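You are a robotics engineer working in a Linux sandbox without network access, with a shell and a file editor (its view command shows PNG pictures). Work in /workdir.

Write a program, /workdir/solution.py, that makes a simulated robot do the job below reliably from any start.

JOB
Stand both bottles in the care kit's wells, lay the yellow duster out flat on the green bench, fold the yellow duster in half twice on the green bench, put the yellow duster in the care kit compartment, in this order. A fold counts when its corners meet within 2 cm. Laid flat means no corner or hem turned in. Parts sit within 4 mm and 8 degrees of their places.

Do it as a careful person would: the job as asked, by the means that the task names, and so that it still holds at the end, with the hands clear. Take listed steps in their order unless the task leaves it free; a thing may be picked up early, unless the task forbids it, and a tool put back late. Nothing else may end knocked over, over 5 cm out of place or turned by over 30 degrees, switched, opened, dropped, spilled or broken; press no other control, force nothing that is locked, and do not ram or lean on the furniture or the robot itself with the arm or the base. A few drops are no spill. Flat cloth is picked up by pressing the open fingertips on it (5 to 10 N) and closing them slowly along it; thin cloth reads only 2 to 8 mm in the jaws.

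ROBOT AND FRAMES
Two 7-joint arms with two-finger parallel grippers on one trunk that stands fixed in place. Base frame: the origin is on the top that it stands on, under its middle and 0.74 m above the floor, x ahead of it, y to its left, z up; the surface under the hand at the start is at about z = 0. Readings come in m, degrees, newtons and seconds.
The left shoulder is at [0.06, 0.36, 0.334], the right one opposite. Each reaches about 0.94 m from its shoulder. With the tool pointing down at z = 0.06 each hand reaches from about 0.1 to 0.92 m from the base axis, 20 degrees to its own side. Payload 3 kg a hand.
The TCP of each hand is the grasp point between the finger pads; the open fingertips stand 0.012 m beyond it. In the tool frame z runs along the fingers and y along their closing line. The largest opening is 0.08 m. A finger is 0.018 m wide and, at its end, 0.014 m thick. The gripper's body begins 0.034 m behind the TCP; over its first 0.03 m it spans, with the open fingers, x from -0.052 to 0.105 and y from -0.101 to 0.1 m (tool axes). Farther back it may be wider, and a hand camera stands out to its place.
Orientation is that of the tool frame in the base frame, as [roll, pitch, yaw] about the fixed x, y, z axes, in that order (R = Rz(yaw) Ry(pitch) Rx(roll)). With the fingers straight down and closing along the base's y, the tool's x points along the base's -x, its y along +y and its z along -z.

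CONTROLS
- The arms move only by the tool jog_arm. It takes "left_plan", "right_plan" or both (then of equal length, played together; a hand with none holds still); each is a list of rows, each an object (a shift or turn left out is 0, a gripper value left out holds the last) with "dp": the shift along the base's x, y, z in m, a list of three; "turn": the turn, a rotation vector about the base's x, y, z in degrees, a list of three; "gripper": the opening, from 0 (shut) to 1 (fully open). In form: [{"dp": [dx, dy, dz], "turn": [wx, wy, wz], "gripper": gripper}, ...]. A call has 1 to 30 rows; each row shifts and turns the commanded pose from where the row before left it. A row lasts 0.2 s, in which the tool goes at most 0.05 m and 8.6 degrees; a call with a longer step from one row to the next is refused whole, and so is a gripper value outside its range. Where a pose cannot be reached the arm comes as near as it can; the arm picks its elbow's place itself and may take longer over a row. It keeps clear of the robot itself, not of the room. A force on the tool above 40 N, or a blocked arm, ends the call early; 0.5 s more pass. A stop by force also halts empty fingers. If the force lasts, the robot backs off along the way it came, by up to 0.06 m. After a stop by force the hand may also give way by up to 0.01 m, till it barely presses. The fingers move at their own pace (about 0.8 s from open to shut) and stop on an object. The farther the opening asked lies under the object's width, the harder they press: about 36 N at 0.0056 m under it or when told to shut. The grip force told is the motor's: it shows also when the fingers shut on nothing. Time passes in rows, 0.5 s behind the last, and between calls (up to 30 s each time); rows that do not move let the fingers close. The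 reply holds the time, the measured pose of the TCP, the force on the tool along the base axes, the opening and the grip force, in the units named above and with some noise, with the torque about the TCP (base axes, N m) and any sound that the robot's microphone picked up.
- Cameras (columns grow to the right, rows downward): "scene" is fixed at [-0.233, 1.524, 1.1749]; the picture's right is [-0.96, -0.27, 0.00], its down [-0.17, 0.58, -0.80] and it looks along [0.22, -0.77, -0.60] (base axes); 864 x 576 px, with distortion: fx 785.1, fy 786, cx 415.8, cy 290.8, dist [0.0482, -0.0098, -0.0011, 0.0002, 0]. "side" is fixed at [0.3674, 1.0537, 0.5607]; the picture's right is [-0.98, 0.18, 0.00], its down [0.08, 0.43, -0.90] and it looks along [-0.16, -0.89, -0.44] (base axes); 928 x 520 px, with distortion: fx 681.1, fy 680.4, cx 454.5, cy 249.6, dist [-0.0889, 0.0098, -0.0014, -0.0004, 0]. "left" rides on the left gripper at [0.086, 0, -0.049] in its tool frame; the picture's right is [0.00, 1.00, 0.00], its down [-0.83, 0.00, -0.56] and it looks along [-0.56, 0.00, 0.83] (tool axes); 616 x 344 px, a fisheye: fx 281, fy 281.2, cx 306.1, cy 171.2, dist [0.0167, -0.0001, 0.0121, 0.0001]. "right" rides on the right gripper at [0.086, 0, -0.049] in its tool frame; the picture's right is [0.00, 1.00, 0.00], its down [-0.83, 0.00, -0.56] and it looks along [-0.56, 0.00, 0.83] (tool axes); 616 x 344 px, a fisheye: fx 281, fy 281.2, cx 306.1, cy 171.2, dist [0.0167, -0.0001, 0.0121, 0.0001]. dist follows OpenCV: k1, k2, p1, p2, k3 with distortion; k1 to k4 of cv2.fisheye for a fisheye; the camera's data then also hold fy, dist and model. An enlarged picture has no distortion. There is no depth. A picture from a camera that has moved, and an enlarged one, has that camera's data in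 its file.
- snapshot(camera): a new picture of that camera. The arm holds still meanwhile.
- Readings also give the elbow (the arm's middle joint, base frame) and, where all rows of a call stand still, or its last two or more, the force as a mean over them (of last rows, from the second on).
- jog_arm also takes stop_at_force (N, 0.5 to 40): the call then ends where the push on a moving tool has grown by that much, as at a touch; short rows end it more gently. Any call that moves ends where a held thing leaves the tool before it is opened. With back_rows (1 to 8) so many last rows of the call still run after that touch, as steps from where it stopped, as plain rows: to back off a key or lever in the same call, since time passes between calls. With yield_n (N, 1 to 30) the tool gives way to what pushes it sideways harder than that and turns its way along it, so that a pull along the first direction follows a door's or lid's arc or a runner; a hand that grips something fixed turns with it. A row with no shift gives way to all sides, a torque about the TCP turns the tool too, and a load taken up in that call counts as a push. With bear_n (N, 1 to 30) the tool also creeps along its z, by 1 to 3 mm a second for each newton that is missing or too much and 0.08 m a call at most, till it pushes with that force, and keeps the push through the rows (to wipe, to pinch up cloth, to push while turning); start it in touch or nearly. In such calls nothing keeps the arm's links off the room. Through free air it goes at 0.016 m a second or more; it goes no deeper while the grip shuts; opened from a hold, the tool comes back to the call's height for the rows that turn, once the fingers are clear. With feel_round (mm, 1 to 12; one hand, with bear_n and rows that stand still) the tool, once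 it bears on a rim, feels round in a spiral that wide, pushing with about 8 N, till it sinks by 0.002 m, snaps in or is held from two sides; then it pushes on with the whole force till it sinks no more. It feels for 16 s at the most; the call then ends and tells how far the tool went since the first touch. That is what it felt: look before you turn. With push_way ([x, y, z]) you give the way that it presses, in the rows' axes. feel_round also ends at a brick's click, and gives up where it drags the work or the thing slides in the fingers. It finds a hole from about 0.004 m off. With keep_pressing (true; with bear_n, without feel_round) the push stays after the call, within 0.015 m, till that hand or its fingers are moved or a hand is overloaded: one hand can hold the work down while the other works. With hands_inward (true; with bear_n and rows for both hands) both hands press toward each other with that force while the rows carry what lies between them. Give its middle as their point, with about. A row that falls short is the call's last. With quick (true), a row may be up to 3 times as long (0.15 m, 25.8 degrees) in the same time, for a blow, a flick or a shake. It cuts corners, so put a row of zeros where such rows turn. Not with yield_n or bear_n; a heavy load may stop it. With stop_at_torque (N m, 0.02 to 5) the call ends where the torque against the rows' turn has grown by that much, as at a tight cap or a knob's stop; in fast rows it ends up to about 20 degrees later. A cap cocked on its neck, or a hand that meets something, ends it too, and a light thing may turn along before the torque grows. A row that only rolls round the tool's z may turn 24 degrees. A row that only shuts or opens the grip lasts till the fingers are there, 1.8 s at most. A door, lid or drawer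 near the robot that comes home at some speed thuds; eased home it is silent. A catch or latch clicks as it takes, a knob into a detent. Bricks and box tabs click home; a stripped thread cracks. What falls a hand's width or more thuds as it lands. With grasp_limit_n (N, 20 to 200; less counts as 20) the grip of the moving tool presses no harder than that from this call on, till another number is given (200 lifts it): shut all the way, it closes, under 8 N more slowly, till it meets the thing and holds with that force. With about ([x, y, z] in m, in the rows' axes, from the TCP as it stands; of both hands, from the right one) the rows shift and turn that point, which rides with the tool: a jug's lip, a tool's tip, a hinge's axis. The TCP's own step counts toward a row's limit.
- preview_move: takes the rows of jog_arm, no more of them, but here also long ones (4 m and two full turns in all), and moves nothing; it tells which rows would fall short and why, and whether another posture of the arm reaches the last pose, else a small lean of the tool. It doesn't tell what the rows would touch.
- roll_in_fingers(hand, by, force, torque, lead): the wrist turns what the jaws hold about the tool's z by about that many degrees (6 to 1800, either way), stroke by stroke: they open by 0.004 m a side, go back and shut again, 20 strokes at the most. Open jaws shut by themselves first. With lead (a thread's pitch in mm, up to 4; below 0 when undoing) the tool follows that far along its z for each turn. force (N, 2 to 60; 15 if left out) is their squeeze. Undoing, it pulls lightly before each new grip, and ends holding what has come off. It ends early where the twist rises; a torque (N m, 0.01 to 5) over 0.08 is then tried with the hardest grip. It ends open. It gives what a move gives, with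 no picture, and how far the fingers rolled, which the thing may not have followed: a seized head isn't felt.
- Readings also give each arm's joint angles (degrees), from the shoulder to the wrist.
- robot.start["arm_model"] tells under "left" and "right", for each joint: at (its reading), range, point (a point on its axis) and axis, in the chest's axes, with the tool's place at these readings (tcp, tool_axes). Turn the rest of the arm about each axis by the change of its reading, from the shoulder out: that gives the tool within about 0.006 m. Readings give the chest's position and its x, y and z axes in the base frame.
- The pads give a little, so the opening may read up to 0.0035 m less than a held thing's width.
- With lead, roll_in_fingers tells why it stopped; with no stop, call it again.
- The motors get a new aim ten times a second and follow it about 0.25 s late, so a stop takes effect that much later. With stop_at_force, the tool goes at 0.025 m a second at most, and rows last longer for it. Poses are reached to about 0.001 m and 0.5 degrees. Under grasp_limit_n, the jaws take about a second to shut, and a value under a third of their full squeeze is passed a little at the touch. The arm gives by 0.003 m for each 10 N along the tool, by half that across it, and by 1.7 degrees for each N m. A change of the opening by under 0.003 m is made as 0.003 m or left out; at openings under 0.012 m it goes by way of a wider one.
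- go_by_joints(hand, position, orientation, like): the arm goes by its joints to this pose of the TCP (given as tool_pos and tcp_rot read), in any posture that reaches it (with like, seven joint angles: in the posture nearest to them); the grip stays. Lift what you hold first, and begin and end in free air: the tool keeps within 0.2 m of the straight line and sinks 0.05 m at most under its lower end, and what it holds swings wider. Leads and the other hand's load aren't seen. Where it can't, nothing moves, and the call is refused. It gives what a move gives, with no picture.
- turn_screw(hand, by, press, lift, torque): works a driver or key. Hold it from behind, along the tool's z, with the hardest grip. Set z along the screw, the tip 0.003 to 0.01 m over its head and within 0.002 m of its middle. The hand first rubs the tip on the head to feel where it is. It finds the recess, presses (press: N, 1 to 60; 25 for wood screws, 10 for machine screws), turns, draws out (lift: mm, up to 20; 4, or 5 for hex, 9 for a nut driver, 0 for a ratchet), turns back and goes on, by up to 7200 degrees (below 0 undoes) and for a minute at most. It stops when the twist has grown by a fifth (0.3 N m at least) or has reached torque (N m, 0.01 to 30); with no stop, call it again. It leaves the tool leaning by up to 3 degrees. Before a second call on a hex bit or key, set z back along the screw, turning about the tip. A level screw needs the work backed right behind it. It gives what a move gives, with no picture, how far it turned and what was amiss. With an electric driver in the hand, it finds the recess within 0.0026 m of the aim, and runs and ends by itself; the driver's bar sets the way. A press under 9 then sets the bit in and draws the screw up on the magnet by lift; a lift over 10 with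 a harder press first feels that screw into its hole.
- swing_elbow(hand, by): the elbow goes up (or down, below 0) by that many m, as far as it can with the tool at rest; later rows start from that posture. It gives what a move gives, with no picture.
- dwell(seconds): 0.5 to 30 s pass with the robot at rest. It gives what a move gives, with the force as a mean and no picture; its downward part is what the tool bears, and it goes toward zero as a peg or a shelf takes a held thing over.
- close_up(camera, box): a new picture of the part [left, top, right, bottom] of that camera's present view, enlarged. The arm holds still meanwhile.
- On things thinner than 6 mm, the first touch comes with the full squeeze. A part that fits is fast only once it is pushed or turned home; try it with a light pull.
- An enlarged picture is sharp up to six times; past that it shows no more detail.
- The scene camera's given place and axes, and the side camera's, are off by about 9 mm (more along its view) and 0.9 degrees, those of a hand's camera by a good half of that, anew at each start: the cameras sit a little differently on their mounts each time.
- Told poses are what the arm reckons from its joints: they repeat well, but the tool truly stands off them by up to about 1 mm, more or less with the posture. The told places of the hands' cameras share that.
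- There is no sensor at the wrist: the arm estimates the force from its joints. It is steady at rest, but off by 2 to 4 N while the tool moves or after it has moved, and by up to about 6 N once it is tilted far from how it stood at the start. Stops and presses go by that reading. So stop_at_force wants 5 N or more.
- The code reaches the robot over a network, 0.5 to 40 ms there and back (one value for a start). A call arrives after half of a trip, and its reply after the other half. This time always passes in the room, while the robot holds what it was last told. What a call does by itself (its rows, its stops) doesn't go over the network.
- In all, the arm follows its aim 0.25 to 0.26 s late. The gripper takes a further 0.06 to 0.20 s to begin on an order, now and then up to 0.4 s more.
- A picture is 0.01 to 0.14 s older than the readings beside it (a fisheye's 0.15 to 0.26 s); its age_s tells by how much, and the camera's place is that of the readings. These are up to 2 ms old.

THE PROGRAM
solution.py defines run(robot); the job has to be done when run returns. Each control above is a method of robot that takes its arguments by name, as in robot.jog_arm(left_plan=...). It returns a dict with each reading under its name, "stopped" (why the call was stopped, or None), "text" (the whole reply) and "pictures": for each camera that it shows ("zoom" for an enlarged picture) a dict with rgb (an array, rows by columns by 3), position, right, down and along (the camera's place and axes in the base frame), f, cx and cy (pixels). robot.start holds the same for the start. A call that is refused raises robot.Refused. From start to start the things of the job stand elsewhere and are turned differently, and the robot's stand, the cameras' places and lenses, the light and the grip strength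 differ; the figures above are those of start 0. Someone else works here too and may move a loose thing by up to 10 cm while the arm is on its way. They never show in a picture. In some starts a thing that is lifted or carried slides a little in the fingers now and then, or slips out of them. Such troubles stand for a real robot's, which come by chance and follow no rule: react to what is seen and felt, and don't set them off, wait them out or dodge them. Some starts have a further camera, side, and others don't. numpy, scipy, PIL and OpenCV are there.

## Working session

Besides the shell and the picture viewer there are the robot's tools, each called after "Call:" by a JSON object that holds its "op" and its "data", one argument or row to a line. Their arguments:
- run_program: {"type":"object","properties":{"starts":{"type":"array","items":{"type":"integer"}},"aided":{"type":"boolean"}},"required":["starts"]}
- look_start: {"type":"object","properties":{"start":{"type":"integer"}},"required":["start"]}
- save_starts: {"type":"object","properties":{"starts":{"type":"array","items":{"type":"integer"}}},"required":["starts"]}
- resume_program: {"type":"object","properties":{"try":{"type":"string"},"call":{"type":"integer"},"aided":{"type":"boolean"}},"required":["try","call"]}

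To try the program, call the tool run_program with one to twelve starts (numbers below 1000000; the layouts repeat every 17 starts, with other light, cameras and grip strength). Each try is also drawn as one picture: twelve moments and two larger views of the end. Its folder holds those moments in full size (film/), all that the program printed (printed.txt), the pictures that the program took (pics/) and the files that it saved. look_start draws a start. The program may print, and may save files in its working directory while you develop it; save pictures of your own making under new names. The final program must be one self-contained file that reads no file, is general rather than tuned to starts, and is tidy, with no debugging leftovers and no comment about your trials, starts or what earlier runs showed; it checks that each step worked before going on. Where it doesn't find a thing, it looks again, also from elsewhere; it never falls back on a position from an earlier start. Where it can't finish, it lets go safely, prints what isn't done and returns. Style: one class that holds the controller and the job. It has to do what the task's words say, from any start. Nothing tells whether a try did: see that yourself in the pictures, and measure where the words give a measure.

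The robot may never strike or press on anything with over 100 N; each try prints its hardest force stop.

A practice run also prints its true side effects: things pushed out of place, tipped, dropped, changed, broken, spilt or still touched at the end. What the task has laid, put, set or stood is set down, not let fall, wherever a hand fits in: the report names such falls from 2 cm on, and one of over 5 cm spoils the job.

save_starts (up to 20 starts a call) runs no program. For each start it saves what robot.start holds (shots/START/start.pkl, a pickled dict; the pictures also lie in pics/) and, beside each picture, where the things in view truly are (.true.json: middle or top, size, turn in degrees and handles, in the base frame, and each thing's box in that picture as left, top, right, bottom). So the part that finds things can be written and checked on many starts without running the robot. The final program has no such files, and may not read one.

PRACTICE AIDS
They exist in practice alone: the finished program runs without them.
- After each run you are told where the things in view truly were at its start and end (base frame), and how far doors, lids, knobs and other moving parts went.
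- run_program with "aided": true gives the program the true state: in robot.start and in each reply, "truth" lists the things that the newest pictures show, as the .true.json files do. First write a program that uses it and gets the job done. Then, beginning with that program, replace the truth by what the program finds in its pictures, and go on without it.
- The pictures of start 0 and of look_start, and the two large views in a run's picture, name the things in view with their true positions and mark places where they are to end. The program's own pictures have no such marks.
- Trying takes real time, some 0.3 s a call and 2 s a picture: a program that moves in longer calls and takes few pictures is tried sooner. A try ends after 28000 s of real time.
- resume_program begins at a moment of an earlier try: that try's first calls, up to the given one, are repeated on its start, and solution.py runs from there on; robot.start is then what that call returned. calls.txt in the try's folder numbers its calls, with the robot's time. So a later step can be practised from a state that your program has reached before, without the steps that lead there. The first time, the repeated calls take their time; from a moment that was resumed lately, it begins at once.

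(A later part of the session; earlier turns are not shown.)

```bash
cd /workdir; ls; wc -l src/*; cat src/00_head* src/10_math* src/20_motion*
```

```text
dev
log.txt
pics
runs
shots
solution.py
src
src_v1
src_v2
src_v3
src_v4
start0
tmp
   60 src/00_head.py
  215 src/10_math.py
  356 src/20_motion.py
  290 src/30_seeing.py
  112 src/40_bottles.py
   84 src/50_duster.py
  285 src/60_cloth.py
  101 src/70_fold.py
  114 src/80_stow.py
   19 src/90_job.py
 1636 total
"""Stows two bottles in a care kit, then spreads, folds and stows a duster.

A hand pose is the array [x, y, z, yaw, pitch, roll, opening]: the TCP in m, the turn about the
vertical (0: jaws close along y, camera toward the robot), the degrees by which the wrist leans
away from the camera (pitch) and along the closing line (roll), and the jaws' opening in m.
"""
import itertools

import cv2
import numpy as np
from scipy.optimize import least_squares
from scipy.sparse.csgraph import dijkstra
from scipy.spatial.transform import Rotation

LEFT, RIGHT = 'left', 'right'
HANDS = (LEFT, RIGHT)
OTHER = {LEFT: RIGHT, RIGHT: LEFT}
SIDE = {LEFT: 1.0, RIGHT: -1.0}
SQUARE = np.array([[1, 1], [-1, 1], [-1, -1], [1, -1]])
FULL_OPENING = 0.08
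FINGERS_DOWN = Rotation.from_euler('y', 180, degrees=True)
CAMERA_MOUNT = np.array([0.086, 0.0, -0.049])
CAMERA_AXES = np.array([[0, 1, 0], [-0.827, 0, -0.562], [-0.562, 0, 0.827]])

# Balls (tool x, y, z, radius) that enclose the two fingers, the gripper, its camera and the wrist.
HAND_BALLS = np.array([
    [0, 0, -0.004, 0.014], [0, 0, -0.004, 0.014], [0, -0.07, -0.066, 0.036], [0, -0.025, -0.066, 0.036],
    [0, 0.025, -0.066, 0.036], [0, 0.07, -0.066, 0.036], [0.088, 0, -0.052, 0.022],
    [0.05, 0, -0.08, 0.025], [-0.035, 0, -0.07, 0.028], [0, -0.04, -0.13, 0.052],
    [0, 0.04, -0.13, 0.052], [0, 0, -0.19, 0.058], [0, 0, -0.255, 0.05]])
UPPER_ARM, FOREARM, WRIST_OFFSET, HAND_LENGTH = 0.327, 0.393, 0.088, 0.2104
FOREARM_KINK, SPAN_RANGE = 0.215, (0.245, 0.68)
LINK_RADII = (0.08, 0.085, 0.075, 0.07, 0.075, 0.085, 0.085)
JOINT_LIMITS = ((-160, -95, -60, 10, -130, 5, -204), (160, 95, 60, 171, 130, 175, 115))
ELBOW = len(HAND_BALLS) + 5
LEANS = np.array(list(itertools.product((-30.0, -20.0, -10.0, 0.0, 10.0, 20.0, 32.0, 45.0), (-18.0, 0.0, 18.0))))
MAST_BALLS = np.array([[0, 0, z, 0.06] for z in np.arange(0.03, 0.9, 0.08)])
BASE_BALLS = np.array([[0, 0, -0.28, 0.085], [0, 0, -0.2, 0.075], [0, 0, -0.11, 0.085], [0, 0, 0, 0.11]])

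MAP_ORIGIN, MAP_SHAPE, MAP_CELL = np.array([-0.1, -0.8]), (450, 800), 0.002
CLUTTER_HEIGHT, HANDLE_HEIGHT = 0.12, 0.063
TRAVEL_HEIGHT, SWING_DISTANCE, STEADY, WORST_COST = 0.1, 0.15, 100.0, 14.0

# The kit's own frame has its origin in the kit's middle and x toward the wells.
KIT_HALF, KIT_TOP, KIT_FLOOR = np.array([0.135, 0.105]), 0.03, 0.005
COMPARTMENT_MIDDLE, COMPARTMENT_HALF = np.array([-0.0315, 0.0]), np.array([0.098, 0.1])
CAP_RADIUS, CAP_HEIGHT, SHOULDER_HEIGHT = 0.01, 0.018, 0.012
BOTTLES = {
    'yellow oil bottle': dict(radius=0.015, height=0.098, label=(0.029, 0.0635), well=(0.1, -0.048), white=False),
    'white polish bottle': dict(radius=0.02, height=0.113, label=(0.0425, 0.0765), well=(0.1, 0.047), white=True)}

DUSTER, LAYER, FINGER_HALF = 0.3, 0.0023, 0.009
PINCH, WIDE_PINCH, PINCH_INSET, BEAK = 0.044, 0.048, 0.008, 0.028
FLAP_SHORT = 0.084
# What the jaws read with a pleat of so many layers between them.
ANY_LAYERS, ONE_LAYER, TWO_LAYERS = (0.0009, 1.0), (0.0009, 0.0034), (0.0031, 1.0)


class Trouble(Exception):
    """A step could not be done."""


class Trouble(Exception):
    """A step could not be done."""


def unit(vectors):
    return np.asarray(vectors, float) / np.maximum(np.linalg.norm(vectors, axis=-1, keepdims=True), 1e-9)


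def dot(one, other):
    return np.sum(one * other, axis=-1)


def angle_between(one, other):
    return np.degrees(np.arccos(np.clip(dot(one, other), -1, 1)))


def heading(degrees):
    return np.array([np.cos(np.radians(degrees)), np.sin(np.radians(degrees))])


def bearing(vector):
    return float(np.degrees(np.arctan2(vector[1], vector[0])))


def across(vector):
    return np.array([-vector[1], vector[0]])


def wrapped(degrees, period=360.0):
    return (degrees + period / 2) % period - period / 2


def turned(vectors, degrees):
    """Plane vectors turned about the vertical."""
    along = heading(degrees)
    return np.asarray(vectors, float) @ np.array([along, across(along)])


def raised(points, z):
    """Plane points at height z."""
    points = np.asarray(points, float)
    return np.concatenate([points, np.broadcast_to(z, points.shape[:-1])[..., None]], axis=-1)


def grid(*axes):
    return np.stack(np.meshgrid(*axes, indexing='ij'), axis=-1).reshape(-1, len(axes))


def pose_of(xy, z, yaw=0.0, pitch=0.0, roll=0.0, opening=FULL_OPENING):
    return np.array([xy[0], xy[1], z, yaw, pitch, roll, opening], float)


def changed(pose, xy=None, z=None, yaw=None, pitch=None, roll=None, opening=None):
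    pose = np.array(pose, float)
    for place, value in zip((slice(0, 2), 2, 3, 4, 5, 6), (xy, z, yaw, pitch, roll, opening)):
        if value is not None:
            pose[..., place] = value
    return pose


def shut(legs):
    return [{hand: changed(pose, opening=0.0) for hand, pose in leg.items()} for leg in legs]


def rotation_of(pose):
    yaw, pitch, roll = np.moveaxis(pose[..., 3:6], -1, 0)
    turn = Rotation.from_rotvec(np.stack([0 * yaw, 0 * yaw, yaw], axis=-1), degrees=True)
    return turn * Rotation.from_rotvec(np.stack([-roll, pitch, 0 * yaw], axis=-1), degrees=True) * FINGERS_DOWN


def oriented(pose, rotation):
    """The pose with this orientation, and a yaw close to its own."""
    up = -rotation.apply([0, 0, 1])
    lean = unit(up[:2]) * np.degrees(np.arccos(np.clip(up[2], -1, 1)))
    upright = rotation_of(pose_of((0, 0), 0, 0, *lean)).inv() * rotation
    yaw = pose[3] + wrapped(-upright.as_rotvec(degrees=True)[2] - pose[3])
    return changed(pose, None, None, yaw, *turned(lean, -yaw))


def tipped(pose, toward, degrees):
    """The pose turned about its TCP so that the wrist goes toward a direction in the plane."""
    return oriented(pose, Rotation.from_rotvec(raised(across(toward), 0.0) * degrees, degrees=True) * rotation_of(pose))


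def drawn_back(pose, distance):
    """The pose moved back along the fingers."""
    pose = np.array(pose, float)
    pose[..., :3] -= distance * rotation_of(pose).apply([0, 0, 1])
    return pose


def shoulder_of(hand):
    return np.array([0.06, 0.36 * SIDE[hand], 0.334])


def enclosing_balls(hand, places, axes, openings, wrist, elbow):
    """Balls (x, y, z, radius) that enclose an arm in each of several postures."""
    local = np.repeat(HAND_BALLS[None, :, :3], len(places), axis=0)
    local[:, :2, 1] = np.outer(openings / 2 + 0.006, [-1, 1])
    links = [wrist + (elbow - wrist) * share for share in np.linspace(0, 1, 6)] + [(elbow + shoulder_of(hand)) / 2]
    centres = np.concatenate([places[:, None] + local @ axes.transpose(0, 2, 1), np.stack(links, axis=1)], axis=1)
    radii = np.concatenate([HAND_BALLS[:, 3], LINK_RADII])
    return np.concatenate([centres, np.broadcast_to(radii[:, None], centres.shape[:2] + (1,))], axis=2)


def arm_balls(hand, poses):
    """The arm's balls at each pose with the elbow up, how far (about m) its joints are from trouble,
    and by how many degrees its forearm is twisted."""
    poses = np.atleast_2d(poses)
    axes, shoulder = rotation_of(poses).as_matrix(), shoulder_of(hand)
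    fingers = axes[:, :, 2]
    top = poses[:, :3] - HAND_LENGTH * fingers
    forearm = unit(top - shoulder - [0, 0, UPPER_ARM])
    for _ in range(3):
        hinge = unit(np.cross(forearm, fingers))
        wrist = top + WRIST_OFFSET * np.cross(hinge, fingers)
        span, line = np.linalg.norm(wrist - shoulder, axis=1, keepdims=True), unit(wrist - shoulder)
        normal = unit(np.cross([0, 0, 1], line))
        foot = (UPPER_ARM ** 2 - FOREARM ** 2 + span ** 2) / (2 * span)
        elbow = shoulder + foot * line + np.sqrt(np.maximum(UPPER_ARM ** 2 - foot ** 2, 0)) * np.cross(line, normal)
        forearm = unit(wrist - elbow + FOREARM_KINK * np.cross(normal, wrist - elbow))
    rough = poses[:, 3] - np.degrees(np.arctan2(line[:, 1], line[:, 0]))
    turn = np.degrees(np.arctan2(dot(hinge, -axes[:, :, 0]), dot(hinge, axes[:, :, 1])))
    turn, bend = SIDE[hand] * (rough + wrapped(turn - rough)), angle_between(forearm, fingers)
    twist = angle_between(hinge, normal)
    degrees = np.min([turn + 195, 105 - turn, bend - 14, 165 - bend, 115 - twist], axis=0)
    slack = np.min([span[:, 0] - SPAN_RANGE[0], SPAN_RANGE[1] - span[:, 0], degrees / 500], axis=0)
    return enclosing_balls(hand, poses[:, :3], axes, poses[:, 6], wrist, elbow), slack, twist


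def ball_gap(one, other):
    """The least distance between two sets of balls, for each pose."""
    apart = np.linalg.norm(one[..., :, None, :3] - other[..., None, :, :3], axis=-1)
    return (apart - one[..., :, None, 3] - other[..., None, :, 3]).min(axis=(-2, -1))


def rays_of(view, pixels):
    """Directions, in the camera's axes, in which these pixels look."""
    pixels = np.asarray(pixels, float).reshape(-1, 2)
    flat = (pixels - [view['cx'], view['cy']]) / [view['f'], view.get('fy', view['f'])]
    if view.get('model') == 'fisheye':
        flat = cv2.fisheye.undistortPoints(flat[None], np.eye(3), np.array(view['dist'], float))[0]
    rays = np.column_stack([flat, np.ones(len(flat))])
    return rays / np.linalg.norm(rays, axis=1, keepdims=True)


def pixels_of(view, points):
    """Where points of the base frame show in a picture."""
    local = (np.asarray(points, float) - view['place']) @ view['axes']
    flat = local[..., :2] / np.maximum(local[..., 2:], 1e-3)
    if view.get('model') == 'fisheye':
        radius = np.maximum(np.linalg.norm(flat, axis=-1, keepdims=True), 1e-9)
        angle = np.arctan(radius)
        flat = flat / radius * angle * np.polyval([*view['dist'][3::-1], 1.0], angle ** 2)
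    return flat * [view['f'], view.get('fy', view['f'])] + [view['cx'], view['cy']]


def on_level(view, pixels, z):
    """The points (x, y) at height z that these pixels show."""
    rays = rays_of(view, pixels) @ view['axes'].T
    reach = (z - view['place'][2]) / np.minimum(rays[:, 2:], -1e-3)
    return view['place'][:2] + rays[:, :2] * reach


def top_view(view, image, origin, shape, cell, z=0.0, fill=0.0):
    """An image of this view redrawn from above at height z: rows along x, columns along y."""
    x, y = np.meshgrid(*(origin[i] + cell * np.arange(shape[i]) for i in (0, 1)), indexing='ij')
    pixels = pixels_of(view, np.dstack([x, y, np.full_like(x, z)])).astype(np.float32)
    return cv2.remap(image.astype(np.float32), pixels[..., 0], pixels[..., 1], cv2.INTER_LINEAR,
                     borderValue=(fill,) * 4)


def disc(radius):
    return cv2.getStructuringElement(cv2.MORPH_ELLIPSE, (2 * radius + 1, 2 * radius + 1))


def blurred(image, sigma):
    return cv2.GaussianBlur(image.astype(np.float32), (0, 0), sigma)


def peak_of(scores):
    """Row and column of the highest score, to a fraction of a cell; None if it lies on the rim."""
    row, column = np.unravel_index(np.argmax(scores), scores.shape)
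    if not (0 < row < scores.shape[0] - 1 and 0 < column < scores.shape[1] - 1):
        return None
    lines = (scores[row - 1:row + 2, column], scores[row, column - 1:column + 2])
    return np.array([row, column]) + [0.5 * (a - c) / min(a - 2 * b + c, -1e-9) for a, b, c in lines]


def sampled(view, image, points):
    """The image's values at the places where these points show; 0 outside the picture."""
    pixels = pixels_of(view, points).astype(np.float32)
    flat = pixels.reshape(-1, 2)
    values = [cv2.remap(image, part[None, :, 0], part[None, :, 1], cv2.INTER_LINEAR)[0]
              for part in np.array_split(flat, len(flat) // 30000 + 1)]
    return np.concatenate(values).reshape(pixels.shape[:-1] + image.shape[2:])


def edge_strength(view, points, normals, gap):
    """The mean change of colour across an outline; points has the outline on its last but one axis."""
    inner, outer = (sampled(view, view['smooth'], points + side * gap * normals) for side in (-1, 1))
    seen = np.minimum(inner[..., 3], outer[..., 3]) > 0.99
    return np.mean(np.sqrt(np.linalg.norm((inner - outer)[..., :3], axis=-1)) * seen, axis=-1)


def climbed(score, start, steps, reach=3):
    """Searches ever finer grids around start for the values of highest score(candidates, gap)."""
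    best = np.array(start, float)
    for scale in (1.0, 0.4, 0.15):
        candidates = best + grid(*[np.arange(-reach, reach + 1) * step * scale for step in steps])
        scores = score(candidates, max(steps[0] * scale, 0.0006))
        best = candidates[np.argmax(scores)]
    return best, scores.max()


class Job:
    """The controller of both arms and the job that it does."""

    def __init__(self, robot):
        self.robot = robot
        self.state = robot.start
        self.aim = {hand: pose_of((0, 0), 0) for hand in HANDS}
        for hand in HANDS:
            self.aim[hand] = self.measured(hand)
        self.camera_error = {hand: np.zeros(6) for hand in HANDS}
        self.bench_colour = {}
        self.free = np.zeros(MAP_SHAPE, np.uint8)
        self.overhang = np.zeros(MAP_SHAPE, bool)
        self.room = None
        self.walls = None
        self.kit = None
        self.bottles = {}
        self.load = {}
        self.pinch_width = {}
        self.inset = PINCH_INSET
        self.duster_place = np.array([0.36, 0.28])
        self.chance = np.random.default_rng(0)

    # ------------------------------------------------------------------ moving

    def measured(self, hand):
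        """The pose as the arm reads it, with the opening last asked for."""
        position = self.state[hand + '_tool_pos']
        return oriented(changed(self.aim[hand], xy=position[:2], z=position[2]),
                        Rotation.from_euler('xyz', self.state[hand + '_tcp_rot'], degrees=True))

    def move(self, *legs, step=0.045, **options):
        """Goes through legs, each {hand: pose} with an optional 'step' (m a row) or 'rows'.

        Returns whether the hands got to the last pose without a stop.
        """
        hands = [hand for hand in HANDS if any(hand in leg for leg in legs)]
        if not hands:
            return True
        track = [{hand: self.aim[hand] for hand in hands}]
        for leg in legs:
            begin = track[-1]
            shift = {hand: leg.get(hand, begin[hand]) - begin[hand] for hand in hands}
            rows = max(leg.get('rows', 1), *(
                int(np.ceil(max(np.linalg.norm(d[:3]) / leg.get('step', step), np.linalg.norm(d[3:6]) / 8.0) - 1e-6))
                for d in shift.values()))
            for row in range(1, rows + 1):
                track.append({hand: changed(begin[hand] + shift[hand] * row / rows,
                                            opening=begin[hand][6] + shift[hand][6]) for hand in hands})
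        while len(track) > 1:
            part = track[:31]
            if self.play(part, options):
< truncated lines 356-417 >
...(np.hypot(outside, np.maximum(z - floor - BOTTLES[name]['height'], 0)) - radius).min(axis=1))
        return np.min(gaps, axis=0)

    def pair_margins(self, poses):
        """The margins of both arms at {hand: poses}, which includes the gap between them."""
        poses = {hand: np.atleast_2d(poses.get(hand, self.aim[hand])) for hand in HANDS}
        gap = ball_gap(*(arm_balls(hand, poses[hand])[0] for hand in HANDS)) - 0.005
        return np.minimum(gap, np.minimum(*(self.margins(hand, poses[hand]) for hand in HANDS)))

    def feasible(self, legs):
        """Whether the arms reach these legs without touching anything."""
        return self.pair_margins({hand: [leg.get(hand, self.resting(hand)) for leg in legs] for hand in HANDS}).min() > -0.002

    def on_kit(self, local):
        return self.kit[:2] + turned(local, self.kit[2])

    def carry(self, hand, goal):
        """Takes a loaded hand to the goal: up to the goal's height, and across past everything."""
        first = changed(self.aim[hand], z=max(self.aim[hand][2], goal[2]))
        middle = (first + goal) / 2
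        vias = np.array([changed(middle, xy=middle[:2] + shift) for shift in grid(*[np.arange(-3, 4) * 0.05] * 2)])
        share = np.linspace(0, 1, 9)[1:, None, None]
        samples = np.concatenate([first + (vias - first) * share, vias + (goal - vias) * share[:-1]])
        ends = min(0.008, *self.margins(hand, [first, goal]))
        lack = np.maximum(ends - self.margins(hand, samples.reshape(-1, 7)).reshape(-1, len(vias)).min(axis=0), 0)
        length = sum(np.linalg.norm((vias - end)[:, :2], axis=1) for end in (first, goal))
        return self.move({hand: first}, {hand: vias[np.argmin(length + 100 * lack)]}, {hand: goal}, step=0.012)

    def arm_at(self, hand, joints):
        """The TCP, the tool's axes, the wrist and the elbow at each row of joint angles."""
        start = self.robot.start
        model, joints = start['arm_model'][hand], np.atleast_2d(joints)
        tips = model['tcp'] + np.vstack([np.zeros(3), model['tool_axes']])
        points = np.tile([model['point'][3], model['point'][5], *tips], (len(joints), 1, 1))
        for index in reversed(range(7)):
            turn = Rotation.from_rotvec(np.outer(model['at'][index] - joints[:, index], unit(model['axis'][index])), degrees=True)
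            beyond, pivot = slice((index > 2) + (index > 4), None), model['point'][index]
            points[:, beyond] = (points[:, beyond] - pivot) @ turn.as_matrix() + pivot
        points += start['chest position']
        return points[:, 2], (points[:, 3:] - points[:, 2:3]).transpose(0, 2, 1), points[:, 1], points[:, 0]

    def joints_for(self, hand, pose):
        """The joint angles that reach a pose with the elbow up, or None."""
        axes, direction = rotation_of(pose).as_matrix(), bearing(pose[:3] - shoulder_of(hand))

        def misfit(joints):
            places, turns, _, _ = self.arm_at(hand, joints)
            return np.concatenate([places[0] - pose[:3], 0.2 * (turns[0] - axes).ravel(), joints[2:3] * 1e-4])

        guess = [-SIDE[hand] * direction, 10, 0, 110, 0, 60, SIDE[hand] * (pose[3] - direction)]
        fit = least_squares(misfit, np.clip(guess, *JOINT_LIMITS), bounds=JOINT_LIMITS, max_nfev=40)
        return fit.x if np.abs(fit.fun[:12]).max() < 0.002 else None

    def stations(self, hand, goal):
        """(pose, joint angles) by which an arm may pass, from where it is to a goal; None if that is out of reach."""
        here = self.aim[hand]
        poses = [self.resting(hand)] + [changed(pose, z=max(pose[2] + 0.06, 0.24)) for pose in (here, goal)]
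        poses += [changed((here + goal) / 2, z=0.3, pitch=0, roll=0), changed(self.resting(hand), yaw=goal[3], pitch=0), goal]
        stations = [(here, np.array(self.state[hand + '_joint angles']))]
        stations += [(pose, self.joints_for(hand, pose)) for pose in poses]
        return None if stations[-1][1] is None else [station for station in stations if station[1] is not None]

    def swing_costs(self, hand, stations):
        """For each pair of stations: the arm's balls on the way by the joints, and what that way costs."""
        joints = np.array([station[1] for station in stations])
        shifts = joints[None] - joints[:, None]
        samples = joints[:, None, None] + shifts[:, :, None] * np.linspace(0, 1, 15)[:, None]
        places, axes, wrist, elbow = self.arm_at(hand, samples.reshape(-1, 7))
        balls = enclosing_balls(hand, places, axes, np.full(len(places), FULL_OPENING), wrist, elbow)
        gaps = np.minimum(self.clearance(hand, balls), places[:, 2] - 0.06).reshape(samples.shape[:3])
        lack = np.maximum(np.minimum(0.012, gaps[..., [0, -1]].min(axis=2) - 0.002) - gaps.min(axis=2), 0)
        span = np.abs(shifts).max(axis=2)
        costs = np.where(span < 4, 0.01, 1 + span / 60) + 1000 * (lack + np.maximum(-gaps[..., -1], 0))
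        return balls.reshape(*samples.shape[:3], -1, 4), costs

    def swings(self, goals, barred):
        """The (hand, pose, joint angles) by which the arms get to their goals, one move after another, or None."""
        stations = {hand: self.stations(hand, goals[hand]) for hand in HANDS}
        if None in stations.values():
            return None
        ways = {hand: self.swing_costs(hand, stations[hand]) for hand in HANDS}
        counts = [len(stations[hand]) for hand in HANDS]
        graph = np.zeros(counts * 2)
        for hand, parked in itertools.product(HANDS, range(max(counts))):
            if parked < len(stations[OTHER[hand]]):
                moving, standing = ways[hand][0], ways[OTHER[hand]][0][parked, parked, 0]
                tips = np.linalg.norm(moving[..., :2, :3].mean(axis=-2) - standing[:2, :3].mean(axis=0), axis=-1)
                gaps = np.minimum(ball_gap(moving, standing), tips - SWING_DISTANCE)
                costs = ways[hand][1] + 300 * np.maximum(0.012 - gaps[..., 1:].min(axis=2), 0)
                poses = np.array([station[0][:6] for station in stations[hand]])
                for ends in barred[hand]:
                    costs += 50 * np.outer(*(np.abs(poses - end[:6]).max(axis=1) < 0.01 for end in ends))
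                costs[1:, 0] = 0
                graph[np.s_[:, parked, :, parked] if hand == LEFT else np.s_[parked, :, parked, :]] += costs
        previous = dijkstra(graph.reshape(np.prod(counts), -1), indices=0, return_predecessors=True)[1]
        node, moves = len(previous) - 1, []
        while node > 0:
            after, node = divmod(node, counts[1]), previous[node]
            which = int(after[0] == node // counts[1])
            moves.insert(0, (HANDS[which], *stations[HANDS[which]][after[which]]))
        return moves

    def travel(self, goals):
        """Takes empty hands to their goals through free air; a hand without a goal goes to rest.

        Returns whether they got there.
        """
        goals = {hand: goals.get(hand, self.resting(hand)) for hand in HANDS}
        barred = {hand: [] for hand in HANDS}
        for attempt in range(5):
            self.shift(self.parted(self.aim))
            if attempt == 3:
                self.shift({hand: changed(pose, pose[:2] + [0, 0.08 * SIDE[hand]], max(pose[2], 0.24))
                            for hand, pose in self.aim.items() if SIDE[hand] * pose[1] < 0.3})
            moves = self.swings(self.parted(goals), barred)
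            if moves is None:
                break
            for hand, pose, joints in moves:
                begin = self.aim[hand]
                if not self.swing(hand, pose, joints):
                    barred[hand].append((begin, pose))
                    break
            else:
                if self.shift(goals):
                    return True
        log('RES travel failed', goals)
        return False

    def shift(self, poses):
        """Moves those hands that aren't at these poses yet."""
        return self.move({hand: pose for hand, pose in poses.items() if not np.allclose(pose, self.aim[hand], atol=1e-3)})

    @staticmethod
    def parted(poses):
        """The poses of both hands raised and drawn apart as far as a move by the joints wants."""
        line = poses[LEFT][:3] - poses[RIGHT][:3]
        away = unit(line[:2]) * max(SWING_DISTANCE + 0.03 - np.linalg.norm(line), 0) / 2
        return {hand: changed(pose, pose[:2] + SIDE[hand] * away, max(pose[2], TRAVEL_HEIGHT)) for hand, pose in poses.items()}

    def swing(self, hand, pose, joints):
        """Moves an arm by its joints, unless it is nearly there. Returns whether it arrived."""
        if np.abs(joints - self.state[hand + '_joint angles']).max() < 4:
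            return True
        try:
            self.state = self.robot.go_by_joints(hand=hand, position=pose[:3].tolist(), like=joints.tolist(),
                                                 orientation=rotation_of(pose).as_euler('xyz', degrees=True).tolist())
        except self.robot.Refused as refusal:
            log('RES refused', refusal, hand, pose, joints, self.state[hand + '_joint angles'])
            return False
        self.aim[hand] = changed(pose, opening=self.aim[hand][6])
        log('   swing', hand, pose, joints, self.state[hand + '_joint angles'], self.measured(hand) - pose, self.state['stopped'])
        if self.state['stopped']:
            self.aim[hand] = self.measured(hand)
        return not self.state['stopped']

    def reachable(self, legs):
        """Whether the robot expects to get through these legs from where it is."""
        plans = {hand + '_plan': self.rows_along([self.aim[hand]] + [leg[hand] for leg in legs]) for hand in legs[0]}
        text = self.robot.preview_move(**plans)['text']
        if 'fall short' in text: log('RES preview', text)
        return 'fall short' not in text

    def lean_options(self, hand, track):
        """Each pose of a track in all leans, and what each costs; on the bench both fingertips stay level."""
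        poses = changed(np.repeat(track[:, None], len(LEANS), axis=1), pitch=LEANS[:, 0], roll=LEANS[:, 1])
        costs = np.where(track[:, 2:3] < 0.03, (LEANS[:, 0] / 20) ** 2 + 100 * np.abs(LEANS[:, 1]),
                         np.sum((LEANS / 60) ** 2, axis=1))
        balls, _, twist = arm_balls(hand, poses.reshape(-1, 7))
        outward = track[:, :2] - shoulder_of(hand)[:2]
        outward = np.repeat(outward / np.linalg.norm(outward, axis=1, keepdims=True), len(LEANS), axis=0)
        cramped = np.maximum(-0.13 - np.sum((balls[:, ELBOW, :2] - shoulder_of(hand)[:2]) * outward, axis=1), 0)
        lack = np.maximum(0.01 - self.margins(hand, poses.reshape(-1, 7)), 0)
        strain = 1000 * lack + 15 * cramped + np.maximum(twist - 65, 0) / 12
        return poses, costs + strain.reshape(costs.shape), balls.reshape(*costs.shape, -1, 4)

    def best_leans(self, options, stiffness=0.005):
        """The cost and {hand: track} of the leans that suit both arms; a hand without options rests.

        Each degree by which a lean changes along the way costs as much as stiffness.
        """
        options = dict(options)
        count = len(next(iter(options.values()))[0])
        for hand in set(HANDS) - set(options):
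            rest = self.resting(hand)
            options[hand] = [np.tile(part, (count,) + (1,) * part.ndim) for part in (
                rest[None], np.zeros(1), arm_balls(hand, rest)[0])]
        (left, left_costs, left_balls), (right, right_costs, right_balls) = (options[hand] for hand in HANDS)
        gap = ball_gap(left_balls[:, :, None], right_balls[:, None])
        costs = (left_costs[:, :, None] + right_costs[:, None] + 600 * np.maximum(0.005 - gap, 0)
                 + 40 * np.maximum(0.03 - gap, 0)).reshape(count, -1)
        pairs = np.array(np.unravel_index(np.arange(costs.shape[1]), gap.shape[1:]))
        change = stiffness * sum(np.abs(LEANS[:, None] - LEANS).sum(axis=2)[np.ix_(picks, picks)] for picks in pairs)
        for stop in range(1, count):
            costs[stop] += (costs[stop - 1] + change).min(axis=1)
        path = [np.argmin(costs[-1])]
        for stop in reversed(range(count - 1)):
            path.insert(0, np.argmin(costs[stop] + change[path[0]]))
        return costs[-1].min(), {LEFT: left[range(count), pairs[0, path]], RIGHT: right[range(count), pairs[1, path]]}

    def leaned(self, tracks):
        """The legs along {hand: track}, with leans that keep the arms within reach and off everything."""
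        leaned = self.best_leans({hand: self.lean_options(hand, np.array(track)) for hand, track in tracks.items()})[1]
        return [dict(zip(tracks, poses)) for poses in zip(*(leaned[hand] for hand in tracks))]

    def plan_tracks(self, ways, stiffness=0.005):
        """Picks one of the ways, and hands, yaws and leans for it.

        A way is (cost, tracks, plays): one or two tracks of upright poses, and by how many degrees the yaw of
        each may differ. Returns the cost, the way's index, and the legs, whose hands come in the tracks' order.
        """
        candidates = []
        for index, (cost, tracks, plays) in enumerate(ways):
            options = [{hand: [] for hand in HANDS} for _ in tracks]
            for (number, track), hand in itertools.product(enumerate(tracks), HANDS):
                for flip, play in itertools.product(range(-360, 361, 180), {-plays[number], 0, plays[number]}):
                    yaws = track[:, 3] + flip + play
                    if np.abs(yaws).max() < 200:
                        option = self.lean_options(hand, changed(track, yaw=yaws))
                        crossing = np.maximum(-SIDE[hand] * track[:, 1], 0)
                        crossing = 4 * crossing.mean() + 60 * max(crossing.max() - 0.17, 0)
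                        options[number][hand].append((abs(play) / 60 + np.abs(yaws).mean() / 200 + crossing, option))
            for hands in itertools.permutations(HANDS, len(tracks)):
                for choice in itertools.product(*(option[hand] for option, hand in zip(options, hands))):
                    extra = cost + sum(part[0] for part in choice)
                    bound = extra + sum(part[1][1].min(axis=1).sum() for part in choice)
                    candidates.append((bound, extra, index, {hand: part[1] for hand, part in zip(hands, choice)}))
        best = (np.inf, None, None)
        for bound, extra, index, options in sorted(candidates, key=lambda candidate: candidate[0])[:16]:
            if bound < best[0]:
                cost, tracks = self.best_leans(options, stiffness)
                if cost + extra < best[0]:
                    best = cost + extra, index, [dict(zip(options, poses)) for poses in zip(*map(tracks.get, options))]
        return best

    @staticmethod
    def resting(hand):
        """A pose high on the hand's own side, out of the other's way."""
        return pose_of((0.5, 0.37 * SIDE[hand]), 0.3, 0, 10)

    def rests(self, hand):
        return np.allclose(self.aim[hand], self.resting(hand), atol=0.01)
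```

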